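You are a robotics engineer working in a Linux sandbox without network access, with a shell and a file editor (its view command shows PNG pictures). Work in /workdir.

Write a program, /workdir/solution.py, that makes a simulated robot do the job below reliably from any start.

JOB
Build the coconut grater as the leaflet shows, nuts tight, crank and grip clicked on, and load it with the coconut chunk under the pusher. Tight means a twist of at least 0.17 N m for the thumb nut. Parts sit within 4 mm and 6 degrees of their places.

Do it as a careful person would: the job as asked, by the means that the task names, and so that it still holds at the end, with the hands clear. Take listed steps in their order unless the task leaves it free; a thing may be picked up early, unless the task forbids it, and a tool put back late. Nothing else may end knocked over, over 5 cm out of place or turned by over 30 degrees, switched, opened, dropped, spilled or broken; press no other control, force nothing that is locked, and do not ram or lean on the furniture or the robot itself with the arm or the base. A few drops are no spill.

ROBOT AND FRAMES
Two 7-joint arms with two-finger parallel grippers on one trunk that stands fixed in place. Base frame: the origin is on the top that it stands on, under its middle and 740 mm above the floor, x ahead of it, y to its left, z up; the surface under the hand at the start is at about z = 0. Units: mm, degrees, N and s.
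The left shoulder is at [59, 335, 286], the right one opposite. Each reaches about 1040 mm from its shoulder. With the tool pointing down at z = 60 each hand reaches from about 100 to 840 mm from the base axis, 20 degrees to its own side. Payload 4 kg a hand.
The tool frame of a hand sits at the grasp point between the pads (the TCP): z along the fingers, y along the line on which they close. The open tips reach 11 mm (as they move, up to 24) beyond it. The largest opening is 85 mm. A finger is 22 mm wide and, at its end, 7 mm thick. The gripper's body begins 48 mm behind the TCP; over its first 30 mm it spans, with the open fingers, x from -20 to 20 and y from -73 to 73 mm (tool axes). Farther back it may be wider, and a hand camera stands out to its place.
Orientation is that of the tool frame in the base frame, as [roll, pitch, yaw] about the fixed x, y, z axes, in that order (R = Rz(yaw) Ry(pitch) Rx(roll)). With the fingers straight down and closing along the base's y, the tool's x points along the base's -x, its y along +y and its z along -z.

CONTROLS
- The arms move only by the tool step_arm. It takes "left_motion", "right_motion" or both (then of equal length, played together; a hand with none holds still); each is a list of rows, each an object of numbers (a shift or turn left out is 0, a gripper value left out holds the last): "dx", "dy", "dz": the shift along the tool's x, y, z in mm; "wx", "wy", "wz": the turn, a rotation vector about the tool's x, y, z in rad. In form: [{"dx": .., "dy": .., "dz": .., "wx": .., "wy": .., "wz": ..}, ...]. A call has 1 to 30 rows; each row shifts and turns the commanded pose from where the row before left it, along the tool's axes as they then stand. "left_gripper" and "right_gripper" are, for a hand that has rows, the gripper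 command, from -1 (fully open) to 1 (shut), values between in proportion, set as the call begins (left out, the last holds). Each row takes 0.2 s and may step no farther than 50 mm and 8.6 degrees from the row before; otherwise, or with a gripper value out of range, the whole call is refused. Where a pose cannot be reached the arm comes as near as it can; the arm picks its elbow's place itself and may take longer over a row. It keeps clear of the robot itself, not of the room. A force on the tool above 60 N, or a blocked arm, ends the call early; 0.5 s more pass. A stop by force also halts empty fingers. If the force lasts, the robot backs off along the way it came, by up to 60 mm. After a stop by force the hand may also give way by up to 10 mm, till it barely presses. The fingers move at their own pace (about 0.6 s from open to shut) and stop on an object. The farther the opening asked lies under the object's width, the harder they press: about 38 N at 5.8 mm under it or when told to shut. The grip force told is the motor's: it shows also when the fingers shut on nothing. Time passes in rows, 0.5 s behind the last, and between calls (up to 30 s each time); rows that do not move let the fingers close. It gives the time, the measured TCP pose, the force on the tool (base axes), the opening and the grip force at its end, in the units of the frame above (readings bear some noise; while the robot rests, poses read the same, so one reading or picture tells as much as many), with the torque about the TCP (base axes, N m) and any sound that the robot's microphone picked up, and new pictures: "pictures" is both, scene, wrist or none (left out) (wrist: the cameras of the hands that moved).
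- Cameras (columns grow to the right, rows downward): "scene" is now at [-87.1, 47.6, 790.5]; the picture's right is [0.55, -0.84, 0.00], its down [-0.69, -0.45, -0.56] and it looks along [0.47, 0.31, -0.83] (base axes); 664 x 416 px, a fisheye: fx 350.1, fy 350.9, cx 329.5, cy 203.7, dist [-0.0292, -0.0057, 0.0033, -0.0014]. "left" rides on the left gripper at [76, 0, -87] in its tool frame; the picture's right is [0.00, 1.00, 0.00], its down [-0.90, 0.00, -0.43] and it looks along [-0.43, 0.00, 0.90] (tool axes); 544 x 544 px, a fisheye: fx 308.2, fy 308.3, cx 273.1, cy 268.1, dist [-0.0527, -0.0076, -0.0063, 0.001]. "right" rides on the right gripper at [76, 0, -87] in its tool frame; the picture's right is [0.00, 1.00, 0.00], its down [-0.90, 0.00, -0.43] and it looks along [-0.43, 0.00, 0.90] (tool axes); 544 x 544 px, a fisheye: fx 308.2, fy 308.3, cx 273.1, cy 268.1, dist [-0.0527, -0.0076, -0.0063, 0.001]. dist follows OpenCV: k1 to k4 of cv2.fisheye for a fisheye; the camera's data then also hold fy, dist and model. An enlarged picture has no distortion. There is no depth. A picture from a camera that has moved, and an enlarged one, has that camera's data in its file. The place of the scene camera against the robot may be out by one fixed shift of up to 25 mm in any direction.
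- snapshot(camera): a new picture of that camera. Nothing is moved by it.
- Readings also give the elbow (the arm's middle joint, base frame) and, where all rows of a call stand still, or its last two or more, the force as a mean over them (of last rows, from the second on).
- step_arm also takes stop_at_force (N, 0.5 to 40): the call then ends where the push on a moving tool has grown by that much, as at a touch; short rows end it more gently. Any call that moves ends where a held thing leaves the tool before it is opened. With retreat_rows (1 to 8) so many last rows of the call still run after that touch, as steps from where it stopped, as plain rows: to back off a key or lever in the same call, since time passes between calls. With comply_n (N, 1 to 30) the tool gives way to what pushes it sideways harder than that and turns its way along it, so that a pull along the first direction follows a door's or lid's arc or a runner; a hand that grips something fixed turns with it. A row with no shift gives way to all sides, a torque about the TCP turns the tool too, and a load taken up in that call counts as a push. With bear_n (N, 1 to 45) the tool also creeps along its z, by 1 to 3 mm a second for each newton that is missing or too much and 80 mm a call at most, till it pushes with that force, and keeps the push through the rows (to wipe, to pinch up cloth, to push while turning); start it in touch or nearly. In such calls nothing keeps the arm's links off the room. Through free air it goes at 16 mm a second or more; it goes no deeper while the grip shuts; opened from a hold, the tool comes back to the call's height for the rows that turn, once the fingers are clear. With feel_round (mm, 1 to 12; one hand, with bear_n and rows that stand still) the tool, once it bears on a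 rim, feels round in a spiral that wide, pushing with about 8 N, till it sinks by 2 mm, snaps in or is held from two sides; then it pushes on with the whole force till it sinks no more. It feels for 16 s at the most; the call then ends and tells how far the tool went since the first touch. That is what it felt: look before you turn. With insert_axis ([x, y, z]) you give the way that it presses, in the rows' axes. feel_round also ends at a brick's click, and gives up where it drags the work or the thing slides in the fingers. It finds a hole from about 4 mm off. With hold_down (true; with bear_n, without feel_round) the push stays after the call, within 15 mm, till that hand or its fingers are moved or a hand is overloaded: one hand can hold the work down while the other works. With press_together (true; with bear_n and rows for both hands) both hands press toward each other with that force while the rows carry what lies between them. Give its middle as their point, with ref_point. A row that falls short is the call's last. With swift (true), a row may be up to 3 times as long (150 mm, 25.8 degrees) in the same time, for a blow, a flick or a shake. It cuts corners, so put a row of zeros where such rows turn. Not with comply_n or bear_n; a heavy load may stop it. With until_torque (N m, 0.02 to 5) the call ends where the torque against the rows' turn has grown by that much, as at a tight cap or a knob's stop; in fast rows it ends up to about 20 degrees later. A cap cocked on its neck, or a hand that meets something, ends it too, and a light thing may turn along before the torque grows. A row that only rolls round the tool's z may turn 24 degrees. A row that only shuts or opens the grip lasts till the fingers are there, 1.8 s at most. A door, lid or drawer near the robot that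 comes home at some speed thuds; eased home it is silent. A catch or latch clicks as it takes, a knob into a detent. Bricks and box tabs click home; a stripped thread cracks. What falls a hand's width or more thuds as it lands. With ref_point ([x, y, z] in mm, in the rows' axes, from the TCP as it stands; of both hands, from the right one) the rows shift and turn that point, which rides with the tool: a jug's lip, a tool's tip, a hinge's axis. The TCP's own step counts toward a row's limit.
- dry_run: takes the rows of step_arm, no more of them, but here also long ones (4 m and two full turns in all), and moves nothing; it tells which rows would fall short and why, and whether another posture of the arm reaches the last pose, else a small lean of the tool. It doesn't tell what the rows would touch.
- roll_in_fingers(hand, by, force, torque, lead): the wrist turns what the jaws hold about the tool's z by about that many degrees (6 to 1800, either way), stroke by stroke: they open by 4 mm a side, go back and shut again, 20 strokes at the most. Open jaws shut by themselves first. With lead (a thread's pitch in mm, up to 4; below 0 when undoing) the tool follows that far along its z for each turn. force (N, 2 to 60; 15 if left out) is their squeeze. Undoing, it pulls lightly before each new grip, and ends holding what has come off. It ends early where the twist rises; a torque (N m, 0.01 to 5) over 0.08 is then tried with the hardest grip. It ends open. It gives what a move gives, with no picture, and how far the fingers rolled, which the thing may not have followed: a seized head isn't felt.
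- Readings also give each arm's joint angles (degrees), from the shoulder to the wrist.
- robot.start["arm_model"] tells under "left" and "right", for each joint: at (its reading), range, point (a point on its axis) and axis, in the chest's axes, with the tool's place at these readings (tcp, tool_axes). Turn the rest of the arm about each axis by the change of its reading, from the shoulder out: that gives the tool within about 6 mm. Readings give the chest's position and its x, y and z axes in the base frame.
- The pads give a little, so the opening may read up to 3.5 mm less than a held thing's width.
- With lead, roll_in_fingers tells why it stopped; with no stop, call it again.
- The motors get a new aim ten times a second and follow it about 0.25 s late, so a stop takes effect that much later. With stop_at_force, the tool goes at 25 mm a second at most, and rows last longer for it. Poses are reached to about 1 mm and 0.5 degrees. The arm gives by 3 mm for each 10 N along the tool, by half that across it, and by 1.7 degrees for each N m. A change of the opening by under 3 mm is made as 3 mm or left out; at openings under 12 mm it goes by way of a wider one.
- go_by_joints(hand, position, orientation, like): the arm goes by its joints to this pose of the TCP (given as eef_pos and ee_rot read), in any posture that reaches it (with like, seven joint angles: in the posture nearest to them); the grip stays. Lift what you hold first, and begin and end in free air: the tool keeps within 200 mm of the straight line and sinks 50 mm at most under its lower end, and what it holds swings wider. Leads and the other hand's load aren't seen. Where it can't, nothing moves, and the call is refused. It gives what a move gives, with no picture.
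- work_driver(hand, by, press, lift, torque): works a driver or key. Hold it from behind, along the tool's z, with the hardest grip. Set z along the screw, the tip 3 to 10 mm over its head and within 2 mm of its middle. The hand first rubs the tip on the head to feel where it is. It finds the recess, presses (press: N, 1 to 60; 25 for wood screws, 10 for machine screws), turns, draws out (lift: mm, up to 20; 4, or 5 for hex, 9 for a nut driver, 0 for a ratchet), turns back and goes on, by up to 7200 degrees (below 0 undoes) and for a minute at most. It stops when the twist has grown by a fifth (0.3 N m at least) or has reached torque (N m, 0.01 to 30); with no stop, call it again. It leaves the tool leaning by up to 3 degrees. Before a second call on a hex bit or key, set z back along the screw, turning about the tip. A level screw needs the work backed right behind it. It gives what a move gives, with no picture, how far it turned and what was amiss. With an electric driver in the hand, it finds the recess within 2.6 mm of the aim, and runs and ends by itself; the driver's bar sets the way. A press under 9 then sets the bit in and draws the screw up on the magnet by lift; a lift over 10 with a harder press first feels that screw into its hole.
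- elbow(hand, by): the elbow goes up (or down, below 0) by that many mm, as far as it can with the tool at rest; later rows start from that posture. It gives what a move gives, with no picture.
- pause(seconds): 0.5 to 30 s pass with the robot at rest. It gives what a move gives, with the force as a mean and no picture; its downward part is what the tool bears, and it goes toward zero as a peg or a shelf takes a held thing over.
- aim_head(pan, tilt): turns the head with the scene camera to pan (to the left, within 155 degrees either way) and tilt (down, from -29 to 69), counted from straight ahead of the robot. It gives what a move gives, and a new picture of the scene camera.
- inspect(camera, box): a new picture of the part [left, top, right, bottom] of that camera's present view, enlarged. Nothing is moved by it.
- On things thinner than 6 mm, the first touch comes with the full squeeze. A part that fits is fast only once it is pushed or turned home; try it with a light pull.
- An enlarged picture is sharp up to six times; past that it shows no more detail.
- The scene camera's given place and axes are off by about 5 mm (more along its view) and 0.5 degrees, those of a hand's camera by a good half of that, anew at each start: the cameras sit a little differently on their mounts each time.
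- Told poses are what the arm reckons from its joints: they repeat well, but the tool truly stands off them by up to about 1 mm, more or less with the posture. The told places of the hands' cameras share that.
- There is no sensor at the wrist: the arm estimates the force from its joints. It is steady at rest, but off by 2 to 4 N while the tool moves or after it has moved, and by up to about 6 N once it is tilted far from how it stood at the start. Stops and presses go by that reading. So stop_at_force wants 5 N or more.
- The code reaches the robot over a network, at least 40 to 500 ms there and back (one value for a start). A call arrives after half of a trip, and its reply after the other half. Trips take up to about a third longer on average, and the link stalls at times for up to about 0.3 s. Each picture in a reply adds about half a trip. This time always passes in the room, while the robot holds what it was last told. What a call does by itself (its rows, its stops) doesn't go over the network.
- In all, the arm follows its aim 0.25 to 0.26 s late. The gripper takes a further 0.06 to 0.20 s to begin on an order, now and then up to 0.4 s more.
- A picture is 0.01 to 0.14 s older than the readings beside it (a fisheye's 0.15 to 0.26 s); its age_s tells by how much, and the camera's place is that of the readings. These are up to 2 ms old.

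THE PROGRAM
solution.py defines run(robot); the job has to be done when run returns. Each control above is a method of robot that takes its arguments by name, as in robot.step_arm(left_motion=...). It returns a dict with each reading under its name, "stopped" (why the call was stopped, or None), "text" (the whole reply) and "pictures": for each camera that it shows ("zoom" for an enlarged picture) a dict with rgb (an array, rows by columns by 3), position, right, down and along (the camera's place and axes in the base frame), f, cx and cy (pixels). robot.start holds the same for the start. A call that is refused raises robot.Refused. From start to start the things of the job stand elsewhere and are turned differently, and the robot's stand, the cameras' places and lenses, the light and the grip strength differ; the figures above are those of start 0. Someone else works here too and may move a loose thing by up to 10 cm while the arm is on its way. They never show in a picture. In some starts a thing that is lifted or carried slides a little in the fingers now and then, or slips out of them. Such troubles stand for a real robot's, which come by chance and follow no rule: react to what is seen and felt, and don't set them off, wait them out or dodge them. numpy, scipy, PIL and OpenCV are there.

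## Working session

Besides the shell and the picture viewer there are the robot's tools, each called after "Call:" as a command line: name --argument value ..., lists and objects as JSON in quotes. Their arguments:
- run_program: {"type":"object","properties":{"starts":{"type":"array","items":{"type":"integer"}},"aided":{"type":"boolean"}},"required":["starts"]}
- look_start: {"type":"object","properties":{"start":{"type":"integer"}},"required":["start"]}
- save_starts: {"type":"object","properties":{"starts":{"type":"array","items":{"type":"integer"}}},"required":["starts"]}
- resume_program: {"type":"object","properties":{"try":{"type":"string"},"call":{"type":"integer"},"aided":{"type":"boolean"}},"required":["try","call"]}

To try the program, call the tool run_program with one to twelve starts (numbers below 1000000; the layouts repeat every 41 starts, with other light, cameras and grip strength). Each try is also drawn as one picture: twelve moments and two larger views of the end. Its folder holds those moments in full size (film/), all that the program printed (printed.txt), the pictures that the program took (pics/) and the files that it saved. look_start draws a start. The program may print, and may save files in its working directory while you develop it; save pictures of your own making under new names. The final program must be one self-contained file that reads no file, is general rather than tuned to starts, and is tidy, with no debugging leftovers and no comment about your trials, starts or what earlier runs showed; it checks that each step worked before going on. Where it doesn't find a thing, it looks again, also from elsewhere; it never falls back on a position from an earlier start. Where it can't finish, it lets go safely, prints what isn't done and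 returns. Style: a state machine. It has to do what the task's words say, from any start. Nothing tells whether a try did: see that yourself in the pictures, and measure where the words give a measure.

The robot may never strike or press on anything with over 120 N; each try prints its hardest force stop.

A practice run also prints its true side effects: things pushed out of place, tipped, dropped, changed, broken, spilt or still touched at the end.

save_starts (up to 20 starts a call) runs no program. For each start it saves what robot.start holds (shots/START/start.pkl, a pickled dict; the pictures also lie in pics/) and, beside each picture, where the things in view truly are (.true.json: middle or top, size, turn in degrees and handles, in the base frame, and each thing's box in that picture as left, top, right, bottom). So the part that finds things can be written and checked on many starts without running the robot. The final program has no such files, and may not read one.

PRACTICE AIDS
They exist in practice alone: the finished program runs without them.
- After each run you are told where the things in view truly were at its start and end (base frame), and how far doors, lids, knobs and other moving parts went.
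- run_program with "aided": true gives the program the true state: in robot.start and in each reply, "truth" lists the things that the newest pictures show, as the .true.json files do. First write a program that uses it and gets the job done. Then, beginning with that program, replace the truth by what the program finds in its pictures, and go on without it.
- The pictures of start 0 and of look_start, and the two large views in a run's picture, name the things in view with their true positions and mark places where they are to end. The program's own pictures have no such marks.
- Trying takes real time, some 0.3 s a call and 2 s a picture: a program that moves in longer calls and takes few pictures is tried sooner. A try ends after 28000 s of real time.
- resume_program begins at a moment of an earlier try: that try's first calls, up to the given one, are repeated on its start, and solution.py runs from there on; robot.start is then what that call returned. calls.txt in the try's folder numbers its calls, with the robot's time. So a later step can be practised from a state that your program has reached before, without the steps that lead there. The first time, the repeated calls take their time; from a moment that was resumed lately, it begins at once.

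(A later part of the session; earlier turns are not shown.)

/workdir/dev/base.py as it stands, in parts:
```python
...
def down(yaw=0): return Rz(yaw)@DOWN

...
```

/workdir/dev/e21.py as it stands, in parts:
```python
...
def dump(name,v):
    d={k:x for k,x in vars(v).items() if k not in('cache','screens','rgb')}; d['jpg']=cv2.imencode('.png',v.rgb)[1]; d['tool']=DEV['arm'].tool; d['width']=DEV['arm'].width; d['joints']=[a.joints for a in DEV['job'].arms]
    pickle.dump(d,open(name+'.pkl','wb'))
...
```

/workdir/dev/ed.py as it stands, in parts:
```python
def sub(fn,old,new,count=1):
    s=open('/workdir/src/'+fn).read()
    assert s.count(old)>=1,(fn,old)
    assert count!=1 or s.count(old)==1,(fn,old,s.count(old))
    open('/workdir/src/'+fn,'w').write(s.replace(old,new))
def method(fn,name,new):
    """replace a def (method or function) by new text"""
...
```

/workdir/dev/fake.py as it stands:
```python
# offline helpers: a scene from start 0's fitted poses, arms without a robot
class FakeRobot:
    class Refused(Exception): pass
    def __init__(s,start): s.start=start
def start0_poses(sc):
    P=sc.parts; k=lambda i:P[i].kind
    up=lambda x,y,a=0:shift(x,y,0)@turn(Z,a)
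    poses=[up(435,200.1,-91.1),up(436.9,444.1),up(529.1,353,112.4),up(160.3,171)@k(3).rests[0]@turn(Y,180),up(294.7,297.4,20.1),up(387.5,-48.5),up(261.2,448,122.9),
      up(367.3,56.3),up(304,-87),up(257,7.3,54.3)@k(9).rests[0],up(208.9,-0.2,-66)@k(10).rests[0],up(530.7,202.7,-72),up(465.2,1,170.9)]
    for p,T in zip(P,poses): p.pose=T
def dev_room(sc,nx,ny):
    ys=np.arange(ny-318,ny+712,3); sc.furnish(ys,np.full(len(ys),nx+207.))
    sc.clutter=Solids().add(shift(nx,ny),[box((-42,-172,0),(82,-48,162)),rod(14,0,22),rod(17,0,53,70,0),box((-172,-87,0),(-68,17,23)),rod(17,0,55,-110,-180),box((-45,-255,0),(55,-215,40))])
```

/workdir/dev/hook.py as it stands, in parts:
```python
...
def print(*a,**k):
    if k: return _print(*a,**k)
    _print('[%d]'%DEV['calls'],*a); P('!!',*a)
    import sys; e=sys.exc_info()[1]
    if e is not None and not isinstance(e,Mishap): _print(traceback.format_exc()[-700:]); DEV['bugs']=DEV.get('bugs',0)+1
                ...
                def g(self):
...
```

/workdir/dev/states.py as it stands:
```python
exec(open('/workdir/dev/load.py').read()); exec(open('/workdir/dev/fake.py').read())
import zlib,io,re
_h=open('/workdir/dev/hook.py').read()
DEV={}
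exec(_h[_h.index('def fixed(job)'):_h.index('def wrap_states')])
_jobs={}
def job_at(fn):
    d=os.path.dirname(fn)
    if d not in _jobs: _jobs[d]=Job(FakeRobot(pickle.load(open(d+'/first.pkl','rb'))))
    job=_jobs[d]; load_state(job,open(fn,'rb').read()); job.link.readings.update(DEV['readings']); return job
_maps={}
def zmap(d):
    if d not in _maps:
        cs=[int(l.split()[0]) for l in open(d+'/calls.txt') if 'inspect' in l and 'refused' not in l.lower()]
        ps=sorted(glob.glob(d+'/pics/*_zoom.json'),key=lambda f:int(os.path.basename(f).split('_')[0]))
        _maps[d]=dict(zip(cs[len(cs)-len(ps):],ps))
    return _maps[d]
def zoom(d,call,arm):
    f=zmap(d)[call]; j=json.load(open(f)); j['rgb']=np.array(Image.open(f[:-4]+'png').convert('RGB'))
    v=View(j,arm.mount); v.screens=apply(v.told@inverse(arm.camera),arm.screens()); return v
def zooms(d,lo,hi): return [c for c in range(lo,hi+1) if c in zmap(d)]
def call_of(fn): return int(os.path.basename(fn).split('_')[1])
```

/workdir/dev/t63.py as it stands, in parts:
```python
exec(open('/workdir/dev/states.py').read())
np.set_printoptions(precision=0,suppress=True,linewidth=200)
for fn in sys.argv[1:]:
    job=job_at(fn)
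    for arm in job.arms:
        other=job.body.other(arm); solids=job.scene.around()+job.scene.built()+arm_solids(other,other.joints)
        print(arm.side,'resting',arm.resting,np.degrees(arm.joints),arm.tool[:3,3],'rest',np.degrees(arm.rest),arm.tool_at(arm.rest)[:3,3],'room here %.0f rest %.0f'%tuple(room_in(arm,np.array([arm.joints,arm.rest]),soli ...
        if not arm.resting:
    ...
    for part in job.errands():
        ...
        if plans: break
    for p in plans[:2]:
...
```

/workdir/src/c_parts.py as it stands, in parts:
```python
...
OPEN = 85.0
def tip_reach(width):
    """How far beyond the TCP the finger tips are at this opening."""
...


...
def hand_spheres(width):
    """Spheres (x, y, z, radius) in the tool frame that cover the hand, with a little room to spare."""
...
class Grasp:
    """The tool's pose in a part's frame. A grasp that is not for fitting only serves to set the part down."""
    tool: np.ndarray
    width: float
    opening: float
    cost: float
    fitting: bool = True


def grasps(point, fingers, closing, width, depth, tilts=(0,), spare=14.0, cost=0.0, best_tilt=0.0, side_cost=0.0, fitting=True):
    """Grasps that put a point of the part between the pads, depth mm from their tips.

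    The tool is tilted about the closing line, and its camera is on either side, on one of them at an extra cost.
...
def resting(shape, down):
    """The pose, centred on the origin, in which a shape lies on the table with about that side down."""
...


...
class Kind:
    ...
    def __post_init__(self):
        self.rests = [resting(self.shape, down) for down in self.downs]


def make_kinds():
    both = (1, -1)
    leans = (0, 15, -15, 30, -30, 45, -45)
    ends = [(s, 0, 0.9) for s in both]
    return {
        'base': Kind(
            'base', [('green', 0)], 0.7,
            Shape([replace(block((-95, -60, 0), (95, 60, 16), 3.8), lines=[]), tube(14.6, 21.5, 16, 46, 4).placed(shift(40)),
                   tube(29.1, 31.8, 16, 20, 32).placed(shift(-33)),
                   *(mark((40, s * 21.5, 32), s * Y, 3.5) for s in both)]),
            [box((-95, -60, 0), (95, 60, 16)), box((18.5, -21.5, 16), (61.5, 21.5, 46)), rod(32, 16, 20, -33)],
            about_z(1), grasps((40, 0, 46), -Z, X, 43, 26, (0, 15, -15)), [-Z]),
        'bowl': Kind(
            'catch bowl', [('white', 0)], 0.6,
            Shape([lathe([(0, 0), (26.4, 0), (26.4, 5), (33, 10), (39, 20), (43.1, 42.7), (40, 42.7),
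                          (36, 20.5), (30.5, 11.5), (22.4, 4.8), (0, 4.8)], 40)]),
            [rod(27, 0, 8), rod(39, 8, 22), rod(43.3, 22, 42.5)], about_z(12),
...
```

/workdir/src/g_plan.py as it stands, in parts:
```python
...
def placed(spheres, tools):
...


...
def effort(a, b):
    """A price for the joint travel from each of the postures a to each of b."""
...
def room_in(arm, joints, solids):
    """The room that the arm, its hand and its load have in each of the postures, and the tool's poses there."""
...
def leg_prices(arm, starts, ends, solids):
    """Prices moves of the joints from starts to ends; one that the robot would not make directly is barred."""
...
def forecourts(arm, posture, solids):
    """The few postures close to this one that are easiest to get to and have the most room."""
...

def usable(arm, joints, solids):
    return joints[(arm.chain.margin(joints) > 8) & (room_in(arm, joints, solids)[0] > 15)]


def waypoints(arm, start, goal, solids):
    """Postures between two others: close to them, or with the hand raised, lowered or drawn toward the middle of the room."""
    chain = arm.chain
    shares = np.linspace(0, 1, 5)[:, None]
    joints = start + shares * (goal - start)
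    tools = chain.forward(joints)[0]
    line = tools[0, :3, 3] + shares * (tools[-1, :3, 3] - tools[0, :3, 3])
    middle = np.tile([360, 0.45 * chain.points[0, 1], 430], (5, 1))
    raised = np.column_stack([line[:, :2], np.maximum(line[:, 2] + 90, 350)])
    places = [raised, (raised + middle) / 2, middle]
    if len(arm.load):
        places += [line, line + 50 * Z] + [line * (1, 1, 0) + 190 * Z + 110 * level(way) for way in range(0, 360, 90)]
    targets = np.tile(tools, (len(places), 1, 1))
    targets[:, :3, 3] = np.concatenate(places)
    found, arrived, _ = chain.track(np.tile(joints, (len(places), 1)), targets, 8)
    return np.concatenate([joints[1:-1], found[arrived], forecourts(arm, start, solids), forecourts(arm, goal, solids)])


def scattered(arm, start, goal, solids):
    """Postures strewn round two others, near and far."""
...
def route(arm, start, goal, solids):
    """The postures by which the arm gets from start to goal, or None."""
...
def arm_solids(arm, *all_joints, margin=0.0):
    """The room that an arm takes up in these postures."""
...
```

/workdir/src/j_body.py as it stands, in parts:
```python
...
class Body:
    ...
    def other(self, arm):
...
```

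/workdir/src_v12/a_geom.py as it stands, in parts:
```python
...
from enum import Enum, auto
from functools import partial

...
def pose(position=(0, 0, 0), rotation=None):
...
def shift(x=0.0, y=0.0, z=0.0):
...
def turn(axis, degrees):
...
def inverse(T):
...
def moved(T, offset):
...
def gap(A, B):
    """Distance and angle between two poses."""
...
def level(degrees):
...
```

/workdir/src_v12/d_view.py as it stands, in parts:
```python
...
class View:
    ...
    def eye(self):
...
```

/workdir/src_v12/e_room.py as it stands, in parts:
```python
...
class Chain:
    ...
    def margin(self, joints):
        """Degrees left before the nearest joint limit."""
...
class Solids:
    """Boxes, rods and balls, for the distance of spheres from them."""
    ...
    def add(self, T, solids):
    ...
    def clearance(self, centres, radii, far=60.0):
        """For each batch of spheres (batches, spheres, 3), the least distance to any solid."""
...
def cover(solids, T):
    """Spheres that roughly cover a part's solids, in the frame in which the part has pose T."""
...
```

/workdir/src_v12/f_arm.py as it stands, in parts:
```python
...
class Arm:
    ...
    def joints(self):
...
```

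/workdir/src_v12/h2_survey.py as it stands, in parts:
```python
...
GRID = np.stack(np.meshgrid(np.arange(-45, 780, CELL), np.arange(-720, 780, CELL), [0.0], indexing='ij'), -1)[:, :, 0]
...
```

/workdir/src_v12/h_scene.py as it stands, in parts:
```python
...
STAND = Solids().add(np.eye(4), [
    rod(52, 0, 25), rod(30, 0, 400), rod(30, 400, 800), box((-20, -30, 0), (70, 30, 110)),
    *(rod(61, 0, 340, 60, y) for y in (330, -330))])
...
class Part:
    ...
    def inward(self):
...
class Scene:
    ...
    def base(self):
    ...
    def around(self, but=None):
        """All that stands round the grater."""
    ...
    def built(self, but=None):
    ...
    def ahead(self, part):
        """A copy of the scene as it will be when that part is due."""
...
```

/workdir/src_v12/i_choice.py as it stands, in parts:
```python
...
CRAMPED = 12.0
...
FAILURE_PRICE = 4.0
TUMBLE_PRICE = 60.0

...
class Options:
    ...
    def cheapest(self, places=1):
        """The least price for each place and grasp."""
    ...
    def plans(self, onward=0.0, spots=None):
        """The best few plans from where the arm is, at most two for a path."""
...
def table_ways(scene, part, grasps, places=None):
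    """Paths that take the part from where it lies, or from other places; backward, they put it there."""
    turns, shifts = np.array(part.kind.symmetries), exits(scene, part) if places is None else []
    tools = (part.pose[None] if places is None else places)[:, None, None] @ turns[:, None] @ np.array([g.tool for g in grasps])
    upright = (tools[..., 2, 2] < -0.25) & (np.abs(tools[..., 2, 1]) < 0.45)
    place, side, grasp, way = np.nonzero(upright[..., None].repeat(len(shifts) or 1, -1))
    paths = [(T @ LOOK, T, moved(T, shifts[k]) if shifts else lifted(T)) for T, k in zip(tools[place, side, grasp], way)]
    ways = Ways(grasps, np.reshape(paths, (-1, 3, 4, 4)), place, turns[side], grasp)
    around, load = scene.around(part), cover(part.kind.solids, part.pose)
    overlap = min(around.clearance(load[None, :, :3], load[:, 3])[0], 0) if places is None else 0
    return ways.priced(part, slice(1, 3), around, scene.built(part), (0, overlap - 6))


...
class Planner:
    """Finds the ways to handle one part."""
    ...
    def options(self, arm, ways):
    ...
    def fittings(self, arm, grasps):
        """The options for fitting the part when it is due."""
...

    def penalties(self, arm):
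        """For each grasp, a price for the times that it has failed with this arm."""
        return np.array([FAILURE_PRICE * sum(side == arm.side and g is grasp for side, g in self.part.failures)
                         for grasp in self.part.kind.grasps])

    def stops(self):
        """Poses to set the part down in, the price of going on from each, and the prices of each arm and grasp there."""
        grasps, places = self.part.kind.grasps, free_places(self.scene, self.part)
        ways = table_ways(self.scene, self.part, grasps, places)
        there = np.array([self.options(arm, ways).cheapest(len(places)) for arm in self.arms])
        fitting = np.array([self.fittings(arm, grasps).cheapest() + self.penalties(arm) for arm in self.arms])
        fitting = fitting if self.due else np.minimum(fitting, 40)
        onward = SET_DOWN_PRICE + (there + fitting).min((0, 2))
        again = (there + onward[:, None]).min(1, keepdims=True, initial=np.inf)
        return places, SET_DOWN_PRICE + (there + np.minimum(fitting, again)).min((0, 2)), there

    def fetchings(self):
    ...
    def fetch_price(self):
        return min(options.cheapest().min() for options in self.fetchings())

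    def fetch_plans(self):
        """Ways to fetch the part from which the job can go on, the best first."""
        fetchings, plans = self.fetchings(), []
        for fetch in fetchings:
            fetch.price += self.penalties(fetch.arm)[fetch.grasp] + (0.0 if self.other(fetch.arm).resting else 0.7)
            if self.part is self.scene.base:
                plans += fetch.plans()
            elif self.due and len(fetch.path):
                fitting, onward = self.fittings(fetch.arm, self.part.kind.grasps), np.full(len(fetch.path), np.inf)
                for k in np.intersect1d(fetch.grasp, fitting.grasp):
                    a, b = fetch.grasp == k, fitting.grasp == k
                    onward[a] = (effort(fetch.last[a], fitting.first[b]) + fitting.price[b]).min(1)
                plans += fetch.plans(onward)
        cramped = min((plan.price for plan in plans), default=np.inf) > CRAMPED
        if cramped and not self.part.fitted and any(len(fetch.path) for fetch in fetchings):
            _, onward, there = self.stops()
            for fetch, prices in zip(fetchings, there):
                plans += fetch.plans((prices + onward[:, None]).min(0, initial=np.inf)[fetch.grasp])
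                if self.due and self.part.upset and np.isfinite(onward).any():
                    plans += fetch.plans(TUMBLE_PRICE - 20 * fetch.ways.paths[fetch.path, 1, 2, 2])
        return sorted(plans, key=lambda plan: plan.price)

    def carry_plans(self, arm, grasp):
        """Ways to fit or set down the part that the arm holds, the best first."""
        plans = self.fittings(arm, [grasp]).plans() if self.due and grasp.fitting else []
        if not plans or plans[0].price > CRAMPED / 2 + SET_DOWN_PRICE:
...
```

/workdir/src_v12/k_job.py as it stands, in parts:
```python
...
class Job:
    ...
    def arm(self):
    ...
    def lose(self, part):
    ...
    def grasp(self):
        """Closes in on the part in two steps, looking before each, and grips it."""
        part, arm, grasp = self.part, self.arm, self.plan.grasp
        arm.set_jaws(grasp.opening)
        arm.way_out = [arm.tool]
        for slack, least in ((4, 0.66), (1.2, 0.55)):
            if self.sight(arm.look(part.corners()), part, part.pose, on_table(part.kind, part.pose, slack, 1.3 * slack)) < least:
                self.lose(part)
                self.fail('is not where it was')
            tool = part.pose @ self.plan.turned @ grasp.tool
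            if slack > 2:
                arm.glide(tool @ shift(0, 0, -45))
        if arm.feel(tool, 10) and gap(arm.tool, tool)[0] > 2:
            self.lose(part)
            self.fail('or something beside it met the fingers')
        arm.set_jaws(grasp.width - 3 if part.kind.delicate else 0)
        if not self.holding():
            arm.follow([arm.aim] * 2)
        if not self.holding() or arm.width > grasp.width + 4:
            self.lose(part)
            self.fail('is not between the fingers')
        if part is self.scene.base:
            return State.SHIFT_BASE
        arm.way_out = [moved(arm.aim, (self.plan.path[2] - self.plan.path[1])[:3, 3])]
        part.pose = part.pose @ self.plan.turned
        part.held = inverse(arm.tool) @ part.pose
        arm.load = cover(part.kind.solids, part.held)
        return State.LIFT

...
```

View /workdir/runs/050_start15/film/11_665s.png

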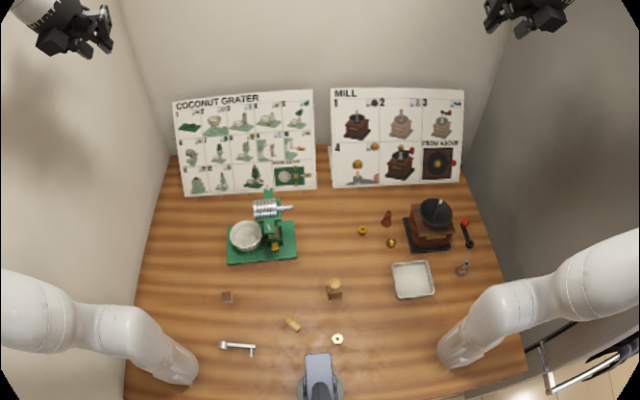

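```bash
cd /workdir && export OMP_NUM_THREADS=1; cat > dev/t64.py <<'E'
exec(open('/workdir/dev/states.py').read())
np.set_printoptions(precision=0,suppress=True,linewidth=200)
job=job_at(sys.argv[1]); arm=job.arms[1]; other=job.arms[0]; sc=job.scene
solids=sc.around()+sc.built()+arm_solids(other,other.joints)
sc_=scattered(arm,arm.joints,arm.rest,solids); print(len(sc_))
nodes=np.vstack([usable(arm,waypoints(arm,arm.joints,arm.rest,solids),solids),sc_])
a=leg_prices(arm,np.tile(arm.rest,(len(nodes),1)),nodes,solids); b=leg_prices(arm,np.tile(arm.joints,(len(nodes),1)),nodes,solids)
print(np.isfinite(a).sum(),np.isfinite(b).sum(),np.isfinite(a+b).sum())
A=nodes[np.isfinite(a)]; B=nodes[np.isfinite(b)]
print(np.degrees(A[:10]))
n=0
for q in A:
    n+=np.isfinite(leg_prices(arm,np.tile(q,(len(B),1)),B,solids)).sum()
print(n)
q=A[0]
for r in B[:6]:
    J=np.linspace(q,r,11); c,T=room_in(arm,J,solids); w=T[:,:3,3]
    print(c, np.linalg.norm(w-np.linspace(w[0],w[-1],11),axis=1).max())
print(GRID[sc.area][:,1].min())
E
python3 dev/t64.py runs/050_start11/state_0223_CHOOSE.pkl; cat dev/t51.py; cat dev/layouts.py | head -50
```

```text
71
10 57 0
[[ -8. -19. -41. 104.   7.  61. -36.]
 [ -4. -33. -12.  78.  -0.  89.  15.]
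 [-13.  -7. -20.  61.   0.  76.   8.]
 [ -7. -18.  -4.  79.  -9.  85.   9.]
 [-28. -19. -14.  81. -16.  87.  -4.]
 [-29. -10. -40.  45.  25.  92.  -8.]
 [ -5. -19. -32.  70.  38.  88. -13.]
 [ -8. -45. -15.  70.   8.  90.  -5.]
 [-41. -75.  -7.  55. -42.  68. -16.]
 [-18.  -6. -33. 123. -43.  74.  50.]]
0
[21.  7. -1. -1.  7. 21. 31. 44. 60. 58. 54.] 65.45475259950281
[21. 11.  3. -1. -2.  2. 10. 20. 27. 35. 45.] 33.286460782287676
[21.  3. -3.  3. 21. 35. 53. 60. 55. 30. 40.] 105.9826087207128
[21.  5. -5. -8. -3.  9. 23. 34. 47. 60. 60.] 45.58202767030314
[ 21.   9.  -2. -10. -14. -15. -13.  -7.   2.  13.  24.] 13.673018762854841
[21.  8. -1. -6. -5.  0. 10. 22. 31. 41. 53.] 26.84425863372276
-384.0
# recovery matrix: t51.py LAYOUT SEED SAMPLES part indices...
exec(open('/workdir/dev/load.py').read()); exec(open('/workdir/dev/fake.py').read()); exec(open('/workdir/dev/layouts.py').read())
def nm(p): return p.kind.label.split()[-1]
s,seed,N=map(int,sys.argv[1:4]); rng=np.random.default_rng(seed)
link=Link(FakeRobot(pickle.load(open(f'shots/{s}/start.pkl','rb')))); arms=[Arm(link,'left'),Arm(link,'right')]
sc0,_,_=layout(s)
for p in sc0.parts: p.lost=False
for a in arms: link.readings[a.side+'_joint angles']=np.degrees(a.rest)
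def solve(sc,part):
    out=[]
    def errands():
        yield sc.due
        yield from blockers(sc,sc.due,arms)
    for n in range(6):
        for p in errands():
            plans=Planner(sc,p,arms).fetch_plans()
            if plans: break
        else: return out+['!!(%.0f)'%Planner(sc,part,arms).fetch_price()]
        f=plans[0]; p.held=inverse(f.grasp.tool); link.readings[f.arm.side+'_joint angles']=np.degrees(f.last)
        c=Planner(sc,p,arms).carry_plans(f.arm,f.grasp); p.held=None; link.readings[f.arm.side+'_joint angles']=np.degrees(f.arm.rest)
        if not c: return out+['??']
        if c[0].spot is None: return out+['%s%.0f'%(f.arm.side[0],f.price)]
        p.pose=c[0].spot; p.moves+=1
        if max(r[2,:3]@p.pose[2,:3] for r in p.kind.rests)<0.999 and c[0].price>40: return out+['tumble %s fall %.0f'%((-p.pose[2,:3]).round(2),p.corners()[:,2].min())]
        out.append('[%s%s%.0f>%d]'%('' if p is part else nm(p)+' ',f.arm.side[0],f.price,np.argmax([r[2,:3]@p.pose[2,:3] for r in p.kind.rests])))
    return out+['!!long']
for i in map(int,sys.argv[4:]):
    for k,rest in list(enumerate(sc0.parts[i].kind.rests))[int(os.environ.get("R0",0)):]:
        res=[]; t=time.time()
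        for n in range(N):
            sc=sc0.ahead(sc0.parts[i]); part=sc.parts[i]; part.failures=[]
            while True:
                c=part.middle[:2]+rng.normal(0,50,2) if rng.random()<0.6 else sc.base.middle[:2]+rng.normal(0,100,2)
                if seed==0: c=np.array([rng.uniform(200,420),rng.uniform(-100,300)])
                T=shift(*c,0)@turn(Z,rng.uniform(0,360))@rest
                sp=cover(part.kind.solids,T)
                if c[0]>20 and (sc.around(part)+sc.built()).clearance(sp[None,:,:3],sp[:,3])[0]>(0 if seed else 20): break
            part.pose=T; r=solve(sc,part); res.append(''.join(r)+(' @%.0f,%.0f'%tuple(c) if r[-1][0] in '!?' else ''))
        print('%-7s%d'%(nm(part),k),' | '.join(res),'%.0fs'%(time.time()-t),flush=True)
# offline: scenes from the saved truth
exec(open('/workdir/dev/truth.py').read())
NAMES={'green grater base':[0],'white catch bowl':[1],'square post':[2],'lock pin':[3],'drum cradle':[4],'grater drum':[5],'feed hood':[6],'thumb nut':[7,8],'grater crank':[9],'crank grip':[10],'coconut chunk':[11],'wooden pusher':[12]}
def true_pose(kind,i,t):
    T=turn(Z,t['yaw']-(90 if i==10 else 0))@kind.rests[0]
    c=apply(T,kind.shape.middle); return shift(t['centre'][0]-c[0],t['centre'][1]-c[1],0)@T
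def layout(s,things=None):
    sc=Scene(); things=things or start_truth(s); free={k:list(v) for k,v in NAMES.items()}; sc.clutter=Solids(); other=[]
    for t in things:
        if t['name'] in free:
            if free[t['name']]:
                i=free[t['name']].pop(0); sc.parts[i].pose=true_pose(sc.parts[i].kind,i,t)
        elif 'leaflet' not in t['name'] and 'card' not in t['name']: other.append(t)
    off={'brass top nut':(0,0),'rusty cone':(70,0),'scrap tin':(-120,-35)}
    t=next(t for t in other if t['name'] in off); nx,ny=np.array(t['centre'][:2])-off[t['name']]
    dev_room(sc,nx,ny); return sc,other,(nx,ny)
```

```bash
cd /workdir && export OMP_NUM_THREADS=1; cat > /tmp/ed3.py <<'E'
exec(open('/workdir/dev/ed.py').read())
sub('g_plan.py','''def usable(arm, joints, solids):
    return joints[(arm.chain.margin(joints) > 8) & (room_in(arm, joints, solids)[0] > 15)]
''','''def usable(arm, joints, solids):
    """The postures that leave room, or at least as much of it as the arm has at its rest."""
    needed = np.clip(room_in(arm, arm.rest[None], solids)[0] - 3, 0, 15)
    return joints[(arm.chain.margin(joints) > 8) & (room_in(arm, joints, solids)[0] > needed)]
''')
sub('g_plan.py','''    """Postures between two others: close to them, or with the hand raised, lowered or drawn toward the middle of the room."""''',
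'''    """Postures between two others: close to them, in the plane of either, or with the hand raised, lowered or drawn inward."""''')
sub('g_plan.py','''    return np.concatenate([joints[1:-1], found[arrived], forecourts(arm, start, solids), forecourts(arm, goal, solids)])''',
'''    planar = [np.where([1, 0, 1, 0, 0, 0, 0], end, joints[2]) for end in (start, goal)]
    return np.concatenate([joints[1:-1], planar, found[arrived], forecourts(arm, start, solids), forecourts(arm, goal, solids)])''')
E
python3 /tmp/ed3.py; python3 dev/t63.py runs/050_start11/state_0223_CHOOSE.pkl runs/050_start11/state_0246_CHOOSE.pkl | grep park; cat dev/fake.py | head -60; grep -n "def dev_room" -A14 dev/*.py | head -30
```

```text
   park 2 0.9s
   park 2 0.1s
# offline helpers: a scene from start 0's fitted poses, arms without a robot
class FakeRobot:
    class Refused(Exception): pass
    def __init__(s,start): s.start=start
def start0_poses(sc):
    P=sc.parts; k=lambda i:P[i].kind
    up=lambda x,y,a=0:shift(x,y,0)@turn(Z,a)
    poses=[up(435,200.1,-91.1),up(436.9,444.1),up(529.1,353,112.4),up(160.3,171)@k(3).rests[0]@turn(Y,180),up(294.7,297.4,20.1),up(387.5,-48.5),up(261.2,448,122.9),
      up(367.3,56.3),up(304,-87),up(257,7.3,54.3)@k(9).rests[0],up(208.9,-0.2,-66)@k(10).rests[0],up(530.7,202.7,-72),up(465.2,1,170.9)]
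    for p,T in zip(P,poses): p.pose=T
def dev_room(sc,nx,ny):
    ys=np.arange(ny-318,ny+712,3); sc.furnish(ys,np.full(len(ys),nx+207.))
    sc.clutter=Solids().add(shift(nx,ny),[box((-42,-172,0),(82,-48,162)),rod(14,0,22),rod(17,0,53,70,0),box((-172,-87,0),(-68,17,23)),rod(17,0,55,-110,-180),box((-45,-255,0),(55,-215,40))])
dev/fake.py:11:def dev_room(sc,nx,ny):
dev/fake.py-12-    ys=np.arange(ny-318,ny+712,3); sc.furnish(ys,np.full(len(ys),nx+207.))
dev/fake.py-13-    sc.clutter=Solids().add(shift(nx,ny),[box((-42,-172,0),(82,-48,162)),rod(14,0,22),rod(17,0,53,70,0),box((-172,-87,0),(-68,17,23)),rod(17,0,55,-110,-180),box((-45,-255,0),(55,-215,40))])
```

```bash
cd /workdir && export OMP_NUM_THREADS=1; grep -h "not where it was\|left the fingers" runs/04[589]_*/log.txt runs/050*/log.txt | sed 's/^[^!]*!!//' | sort | uniq -c | sort -rn | head -30; cat > dev/t66.py <<'E'
# share of moved/dropped parts that cannot be fetched: t66.py MODE N state-dirs...
exec(open('/workdir/dev/states.py').read())
np.set_printoptions(precision=0,suppress=True,linewidth=200)
mode,N=sys.argv[1],int(sys.argv[2]); tot=bad=0; t0=time.time(); fails=[]
def can(sc,part,arms):
    trial=sc.ahead(part)
    for p in trial.parts:
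        if not p.fitted and p is not trial.due and np.linalg.norm(p.middle-part.middle)<200 and os.environ.get('ALONE','1')=='1': p.pose=None
    pl=Planner(trial,trial.due,arms); plans=sorted([p for f in pl.fetchings() for p in f.plans()],key=lambda p:p.price)
    for p in plans[:8]:
        other=pl.other(p.arm); solids=trial.around()+trial.built()+arm_solids(other,other.rest)
        if route(p.arm,p.arm.rest,p.first,solids) is not None: return 'ok'
    return 'route' if plans else 'none'
for d in sys.argv[3:]:
    fn=[f for f in sorted(glob.glob(d+'/state_*_GRASP.pkl'))][0]; job=job_at(fn); sc0=job.scene; arms=job.arms
    for a in arms: job.link.readings[a.side+'_joint angles']=np.degrees(a.rest)
    rng=np.random.default_rng(int(d.split('start')[1]))
    for n in range(N):
        i=rng.integers(1,13); sc=sc0.ahead(sc0.parts[i]); part=sc.parts[i]; part.failures=[]
        for _ in range(200):
            if mode=='moved': T=moved(part.pose,rng.uniform(60,100)*level(rng.uniform(0,360)))
            else:
                c=part.middle+rng.uniform(0,1)**2*(sc.base.middle-part.middle)+np.append(rng.normal(0,55,2),0)
                T=shift(*c[:2],0)@turn(Z,rng.uniform(0,360))@part.kind.rests[rng.integers(len(part.kind.rests))]
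            sp=cover(part.kind.solids,T)
            if T[0,3]>10 and (sc.around(part)+sc.built()).clearance(sp[None,:,:3],sp[:,3])[0]>(8 if mode=='moved' else -1): break
        part.pose=T; r=can(sc,part,arms); tot+=1
        if r!='ok':
            sp=cover(part.kind.solids,T); cl=lambda s:round(s.clearance(sp[None,:,:3],sp[:,3])[0])
            bad+=1; fails.append((fn,i,T)); print(d[-10:],part.kind.label,r,part.middle,'rest',np.argmax([x[2,:3]@T[2,:3] for x in part.kind.rests]),'stand',cl(STAND),'furn',cl(sc.furniture),'clutter',cl(sc.clutter),'built',cl(sc.built()),flush=True)
print(mode,bad,'of',tot,'%.0fs'%(time.time()-t0))
pickle.dump(fails,open('/tmp/fails_%s.pkl'%mode,'wb'))
E
(python3 dev/t66.py moved 25 runs/050_start{3,5,8,10,11,13,15,17,22,25,27,28} > /tmp/o1.txt 2>&1 &) ; python3 dev/t66.py dropped 25 runs/050_start{3,5,8,10,11,13,15,17,22,25,27,28} > /tmp/o2.txt 2>&1; sleep 5; cat /tmp/o1.txt /tmp/o2.txt
```

```text
     10  grasp: the feed hood is not where it was
      8  grasp: the catch bowl is not where it was
      3  grasp: the lock pin is not where it was
      3  grasp: the drum cradle is not where it was
      3  grasp: the coconut chunk is not where it was
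      2  grasp: the thumb nut is not where it was
      2  grasp: the pusher is not where it was
      2  grasp: the grater drum is not where it was
      1  grasp: the crank grip is not where it was
      1  carry: the post has left the fingers
050_start8 lock pin none [550. 204.   9.] rest 0 stand 60 furn 9 clutter 60 built 45
50_start15 lock pin none [127. 271.   9.] rest 0 stand 21 furn 21 clutter 60 built 60
050_start3 post none [326. 168.  14.] rest 2 stand 60 furn 60 clutter 60 built 12
050_start8 feed hood none [214. 383.  28.] rest 3 stand 59 furn 59 clutter 60 built 60
50_start13 crank grip none [574. 274.  11.] rest 0 stand 60 furn 5 clutter 60 built 53
50_start13 drum cradle none [111. 514.  33.] rest 8 stand 60 furn 60 clutter 60 built 60
50_start13 crank none [469. -18.  10.] rest 3 stand 60 furn 60 clutter 19 built 60
50_start13 thumb nut none [336. 339.  11.] rest 3 stand 60 furn 60 clutter 60 built 34
50_start15 feed hood none [163. 390.  38.] rest 6 stand 25 furn 25 clutter 60 built 60
50_start17 crank none [ 342. -156.   10.] rest 3 stand 60 furn 60 clutter 3 built 60
50_start17 feed hood none [274. 351.  39.] rest 1 stand 60 furn 60 clutter 60 built 60
50_start22 catch bowl none [488. 511.  34.] rest 2 stand 60 furn 0 clutter 60 built 60
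50_start25 catch bowl none [509. 561.  34.] rest 2 stand 60 furn 17 clutter 60 built 60
50_start27 catch bowl none [377. 433.  34.] rest 2 stand 60 furn 60 clutter 60 built 13
50_start27 lock pin none [298. 274.  36.] rest 1 stand 60 furn 60 clutter 60 built 3
50_start28 thumb nut none [337. 228.  12.] rest 2 stand 60 furn 60 clutter 60 built 0
dropped 14 of 300 63s
```

```bash
cd /workdir && sleep 20; cat /tmp/o1.txt; grep -n "def scenario\|def seeds" -A22 src/e_room.py | head -60
```

```text
050_start8 lock pin none [550. 204.   9.] rest 0 stand 60 furn 9 clutter 60 built 45
50_start15 lock pin none [127. 271.   9.] rest 0 stand 21 furn 21 clutter 60 built 60
50_start28 feed hood none [120. 463.  39.] rest 0 stand 47 furn 9 clutter 60 built 60
moved 3 of 300 78s
37:    def seeds(self, targets):
38-        """Rough postures for each target: every swivel of the elbow, with the wrist bent either way."""
39-        heights = self.points[:, 2]
40-        upper, fore, hand = heights[3] - heights[1], heights[5] - heights[3], self.tool[2, 3] - heights[5]
41-        index, swivel = (a.ravel() for a in np.meshgrid(np.arange(len(targets)), self.SWIVELS))
42-        wrist = targets[index, :3, 3] - hand * targets[index, :3, 2] - self.points[1]
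43-        bend = np.arccos(np.clip(((wrist ** 2).sum(1) - upper ** 2 - fore ** 2) / (2 * upper * fore), -1, 1))
44-        vx, vy, vz = fore * np.sin(bend) * np.cos(swivel), fore * np.sin(bend) * np.sin(swivel), upper + fore * np.cos(bend)
45-        lean = np.arccos(np.clip(wrist[:, 2] / np.hypot(vx, vz), -1, 1)) - np.arctan2(vx, vz)
46-        pan = np.arctan2(wrist[:, 1], wrist[:, 0]) - np.arctan2(vy, vx * np.cos(lean) + vz * np.sin(lean))
47-        forearm = (Rotation.from_euler('ZYZ', np.stack([pan, lean, swivel], 1))
48-                   * Rotation.from_rotvec(bend[:, None] * Y)).as_matrix()
49-        rest = forearm.transpose(0, 2, 1) @ targets[index, :3, :3] @ self.tool[:3, :3].T
50-        a, b, c = np.arctan2(rest[:, 1, 2], rest[:, 0, 2]), np.arccos(np.clip(rest[:, 2, 2], -1, 1)), np.arctan2(rest[:, 2, 1], -rest[:, 2, 0])
51-        joints = np.concatenate([np.stack([pan, lean, swivel, bend, a, b, c], 1),
52-                                 np.stack([pan, lean, swivel, bend, a + np.pi, -b, c + np.pi], 1)])
53-        joints = (joints * self.signs + np.pi) % (2 * np.pi) - np.pi
54-        usable = self.margin(joints) > 0
55-        return np.tile(index, 2)[usable], joints[usable]
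56-
57-    def track(self, joints, targets, rounds=4):
58-        """Moves postures to their targets with the least joint motion; tells which arrive."""
59-        for _ in range(rounds + 1):
```

```bash
cd /workdir && export OMP_NUM_THREADS=1; sed -n 1,22p src/a_geom.py; cat > /tmp/ed4.py <<'E'
exec(open('/workdir/dev/ed.py').read())
sub('c_parts.py','''    """The tool's pose in a part's frame. A grasp that is not for fitting only serves to set the part down."""
    tool: np.ndarray
    width: float
    opening: float
    cost: float
    fitting: bool = True
''','''    """The tool's pose in a part's frame. A grasp that is not for fitting only serves to set the part down.

    settling: how the part has to turn as the fingers shut, if they come askew.
    """
    tool: np.ndarray
    width: float
    opening: float
    cost: float
    fitting: bool = True
    settling: np.ndarray = field(default_factory=lambda: np.eye(4))
''')
sub('c_parts.py','''        self.rests = [resting(self.shape, down) for down in self.downs]
''','''        self.rests = [resting(self.shape, down) for down in self.downs]

    @cached_property
    def rough_grasps(self):
        """Grasps for a cornered part: tilted otherwise than the proper ones, or askew."""
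        body, found = Solids().add(np.eye(4), self.solids), []
        for grasp in self.grasps:
            pinch, opening = grasp.tool @ shift(0, 0, tip_reach(grasp.width) - 8), min(grasp.opening + 6, OPEN)
            hand = hand_spheres(opening)
            for pitch in (0, 20, -20):
                tool = pinch @ turn(Y, pitch) @ inverse(pinch) @ grasp.tool
                for yaw, roll in ((0, 0), (20, 0), (-20, 0), (0, 16), (0, -16)):
                    skew = turn(Y, pitch) @ turn(Z, yaw) @ turn(X, roll) @ turn(Y, -pitch)
                    settling = pinch @ skew @ inverse(pinch)
                    proper, rough = body.clearance(placed(hand, np.array([grasp.tool, settling @ tool])), hand[:, 3])
                    if rough > (1 if proper > 0 else proper - 3):
                        found.append(Grasp(tool, grasp.width, opening, grasp.cost + 4 * bool(yaw) + 8 * bool(roll), False, settling))
        return found
''')
sub('i_choice.py','''    tools = (part.pose[None] if places is None else places)[:, None, None] @ turns[:, None] @ np.array([g.tool for g in grasps])
''','''    turned = turns[:, None] @ np.array([g.settling if places is None else np.eye(4) for g in grasps])
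    tools = (part.pose[None] if places is None else places)[:, None, None] @ turned @ np.array([g.tool for g in grasps])
''')
sub('i_choice.py','''place, turns[side], grasp)
    around, load''','''place, turned[side, grasp], grasp)
    around, load''')
sub('i_choice.py','''TUMBLE_PRICE = 60.0''','''ROUGH_PRICE = 36.0
TUMBLE_PRICE = 60.0''')
method('i_choice.py','penalties','''    def penalties(self, arm, grasps):
        """For each grasp, a price for the times that it has failed with this arm."""
        return np.array([FAILURE_PRICE * sum(side == arm.side and g is grasp for side, g in self.part.failures) for grasp in grasps])
''')
sub('i_choice.py','''.cheapest() + self.penalties(arm) for''','''.cheapest() + self.penalties(arm, grasps) for''')
method('i_choice.py','fetchings','''    def fetchings(self, grasps):
        """For each arm, the options for taking the part from where it lies."""
        ways = table_ways(self.scene, self.part, grasps)
        return [self.options(arm, ways) for arm in self.arms]
''')
sub('i_choice.py','''for options in self.fetchings())''','''for options in self.fetchings(self.part.kind.grasps))''')
method('i_choice.py','fetch_plans','''    def fetch_plans(self):
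        """Ways to fetch the part from which the job can go on, the best first."""
        kind = self.part.kind
        fetchings, plans = self.fetchings(kind.grasps), []
        for fetch in fetchings:
            fetch.price += self.penalties(fetch.arm, kind.grasps)[fetch.grasp] + (0.0 if self.other(fetch.arm).resting else 0.7)
            if self.part is self.scene.base:
                plans += fetch.plans()
            elif self.due and len(fetch.path):
                fitting, onward = self.fittings(fetch.arm, kind.grasps), np.full(len(fetch.path), np.inf)
                for k in np.intersect1d(fetch.grasp, fitting.grasp):
                    a, b = fetch.grasp == k, fitting.grasp == k
                    onward[a] = (effort(fetch.last[a], fitting.first[b]) + fitting.price[b]).min(1)
                plans += fetch.plans(onward)
        if all(plan.price > CRAMPED for plan in plans) and not self.part.fitted:
            _, onward, there = self.stops()
            for fetch, prices in zip(fetchings, there):
                plans += fetch.plans((prices + onward[:, None]).min(0, initial=np.inf)[fetch.grasp])
                if self.due and self.part.upset and np.isfinite(onward).any():
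                    plans += fetch.plans(TUMBLE_PRICE - 20 * fetch.ways.paths[fetch.path, 1, 2, 2])
            if self.due and np.isfinite(onward).any() and (not plans or len(self.part.failures) > 20):
                for fetch in self.fetchings(kind.rough_grasps):
                    plans += fetch.plans(ROUGH_PRICE + self.penalties(fetch.arm, kind.rough_grasps)[fetch.grasp])
        return sorted(plans, key=lambda plan: plan.price)
''')
sub('k_job.py','''arm.width > grasp.width + 4:
            self.lose(part)''','''arm.width > grasp.width + (4 if grasp.fitting else 10):
            self.lose(part)''')
E
python3 /tmp/ed4.py; sed -i 's/^from functools import partial/from functools import cached_property, partial/' src/a_geom.py; grep -n functools src/a_geom.py
cat > dev/t67.py <<'E'
exec(open('/workdir/dev/states.py').read())
np.set_printoptions(precision=0,suppress=True,linewidth=200)
kinds=make_kinds()
for fn,i,T in sum([pickle.load(open('/tmp/fails_%s.pkl'%m,'rb')) for m in sys.argv[1:]],[]):
    job=job_at(fn); arms=job.arms
    for a in arms: job.link.readings[a.side+'_joint angles']=np.degrees(a.rest)
    sc=job.scene.ahead(job.scene.parts[i]); part=sc.parts[i]; part.pose=T; part.failures=[]
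    for p in sc.parts:
        if not p.fitted and p is not part and np.linalg.norm(p.middle-part.middle)<200: p.pose=None
    t=time.time(); pl=Planner(sc,part,arms); plans=pl.fetch_plans(); ok=None
    for k,p in enumerate(plans[:8]):
        other=pl.other(p.arm); solids=sc.around()+sc.built()+arm_solids(other,other.rest)
        if route(p.arm,p.arm.rest,p.first,solids) is not None: ok=(k,p.arm.side,round(p.price),round(gap(p.grasp.settling,np.eye(4))[1])); break
    print(part.kind.label,part.middle,len(part.kind.grasps),len(part.kind.rough_grasps),len(plans),ok,'%.1fs'%(time.time()-t),flush=True)
E
python3 dev/t67.py moved dropped; python3 dev/t57.py runs/050_start15/state_0248_CHOOSE.pkl | head -8;  grep -n "def fixed" -A28 dev/hook.py
```

```text
import copy
import math
from dataclasses import dataclass, field, replace
from enum import Enum, auto
from functools import partial

import cv2
import numpy as np
from scipy.ndimage import binary_fill_holes, binary_opening, median_filter
from scipy.spatial import ConvexHull
from scipy.spatial.transform import Rotation

# ----------------------------------------------------------------------------
# Poses are 4 x 4 matrices; lengths are in mm, angles in degrees.
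# ----------------------------------------------------------------------------

X, Y, Z = np.eye(3)


def unit(v):
    v = np.asarray(v, float)
    return v / np.maximum(np.linalg.norm(v, axis=-1, keepdims=True), 1e-12)
5:from functools import cached_property, partial
lock pin [550. 204.   9.] 40 600 0 None 1.7s
lock pin [127. 271.   9.] 40 600 0 None 1.9s
feed hood [120. 463.  39.] 76 884 4 (0, 'right', 48, 16) 6.2s
post [326. 168.  14.] 68 980 16 (0, 'right', 42, 16) 4.1s
feed hood [214. 383.  28.] 76 884 12 (0, 'left', 41, 16) 5.4s
crank grip [574. 274.  11.] 40 600 0 None 6.4s
drum cradle [111. 514.  33.] 134 1202 0 None 7.0s
crank [469. -18.  10.] 60 666 16 (0, 'right', 41, 20) 2.2s
thumb nut [336. 339.  11.] 21 315 16 (0, 'left', 38, 0) 3.3s
feed hood [163. 390.  38.] 76 884 4 (0, 'right', 46, 16) 4.9s
crank [ 342. -156.   10.] 60 666 0 None 2.2s
feed hood [274. 351.  39.] 76 884 16 (0, 'left', 37, 0) 5.3s
catch bowl [488. 511.  34.] 14 174 16 (0, 'left', 42, 0) 3.6s
catch bowl [509. 561.  34.] 14 174 6 (0, 'left', 43, 16) 2.4s
catch bowl [377. 433.  34.] 14 174 8 (0, 'left', 37, 0) 2.3s
lock pin [298. 274.  36.] 40 600 0 None 1.3s
thumb nut [337. 228.  12.] 21 315 16 (0, 'right', 41, 20) 3.2s
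feed hood [122. 436.  39.] 0
92:def fixed(job):
93-    d={('cls',k):v for k,v in globals().items() if isinstance(v,type)}
94-    d['link',]=job.link
95-    for a in job.arms: d['chain',a.side]=a.chain; d['lens',a.side]=a.lens
96-    for p in job.scene.parts:
97-        d['kind',p.kind.label]=p.kind
98-        for i,g in enumerate(p.kind.grasps): d['grasp',p.kind.label,i]=g
99-    for i,g in enumerate(CHUTE_GRASPS): d['chute',i]=g
100-    for i,g in enumerate(CRANK_PIN_GRASPS): d['crankpin',i]=g
101-    return d
102-def save_state(job,state):
103-    ids={id(v):k for k,v in fixed(job).items()}
104-    class Pk(pickle.Pickler):
105-        def persistent_id(s,o): return repr(ids[id(o)]) if id(o) in ids else None
106-    b=io.BytesIO(); Pk(b,2).dump(dict(state=state.name,calls=DEV['calls'],job=vars(job),heard=job.link.heard,readings={k:v for k,v in job.link.readings.items() if k not in('pictures','text')}))
107-    open('state_%04d_%s.pkl'%(DEV['calls'],state.name),'wb').write(zlib.compress(b.getvalue()))
108-def load_state(job,data):
109-    objs={repr(k):v for k,v in fixed(job).items()}
110-    class Up(pickle.Unpickler):
111-        def persistent_load(s,k): return objs[k]
112-    d=Up(io.BytesIO(zlib.decompress(data))).load(); vars(job).update(d['job']); DEV['calls']=d['calls']; DEV['readings']=d.get('readings'); job.link.heard=d['heard']
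113-    for p,q in zip(job.scene.parts,leaflet()):
114-        for k in('seat','travel','play','turns','peg','slack'): setattr(p,k,getattr(q,k))
115-    for pl in [job.plan,job.helper]+job.plans:
116-        if pl: vars(pl).setdefault('path',None)
117-    for p in job.scene.parts:
118-        if p.lost and p.pose is not None and p.trace is None: p.trace=p.middle
119-    for a in job.arms: vars(a).setdefault('shunned',[]); vars(a).setdefault('balked',None)
120-    job.scene.furniture.entries=job.scene.furniture.entries[:3]+STAND.entries+job.scene.furniture.entries[-6:] if len(job.scene.furniture.entries)>3+len(STAND.entries)+6 else job.scene.furniture.entries
```

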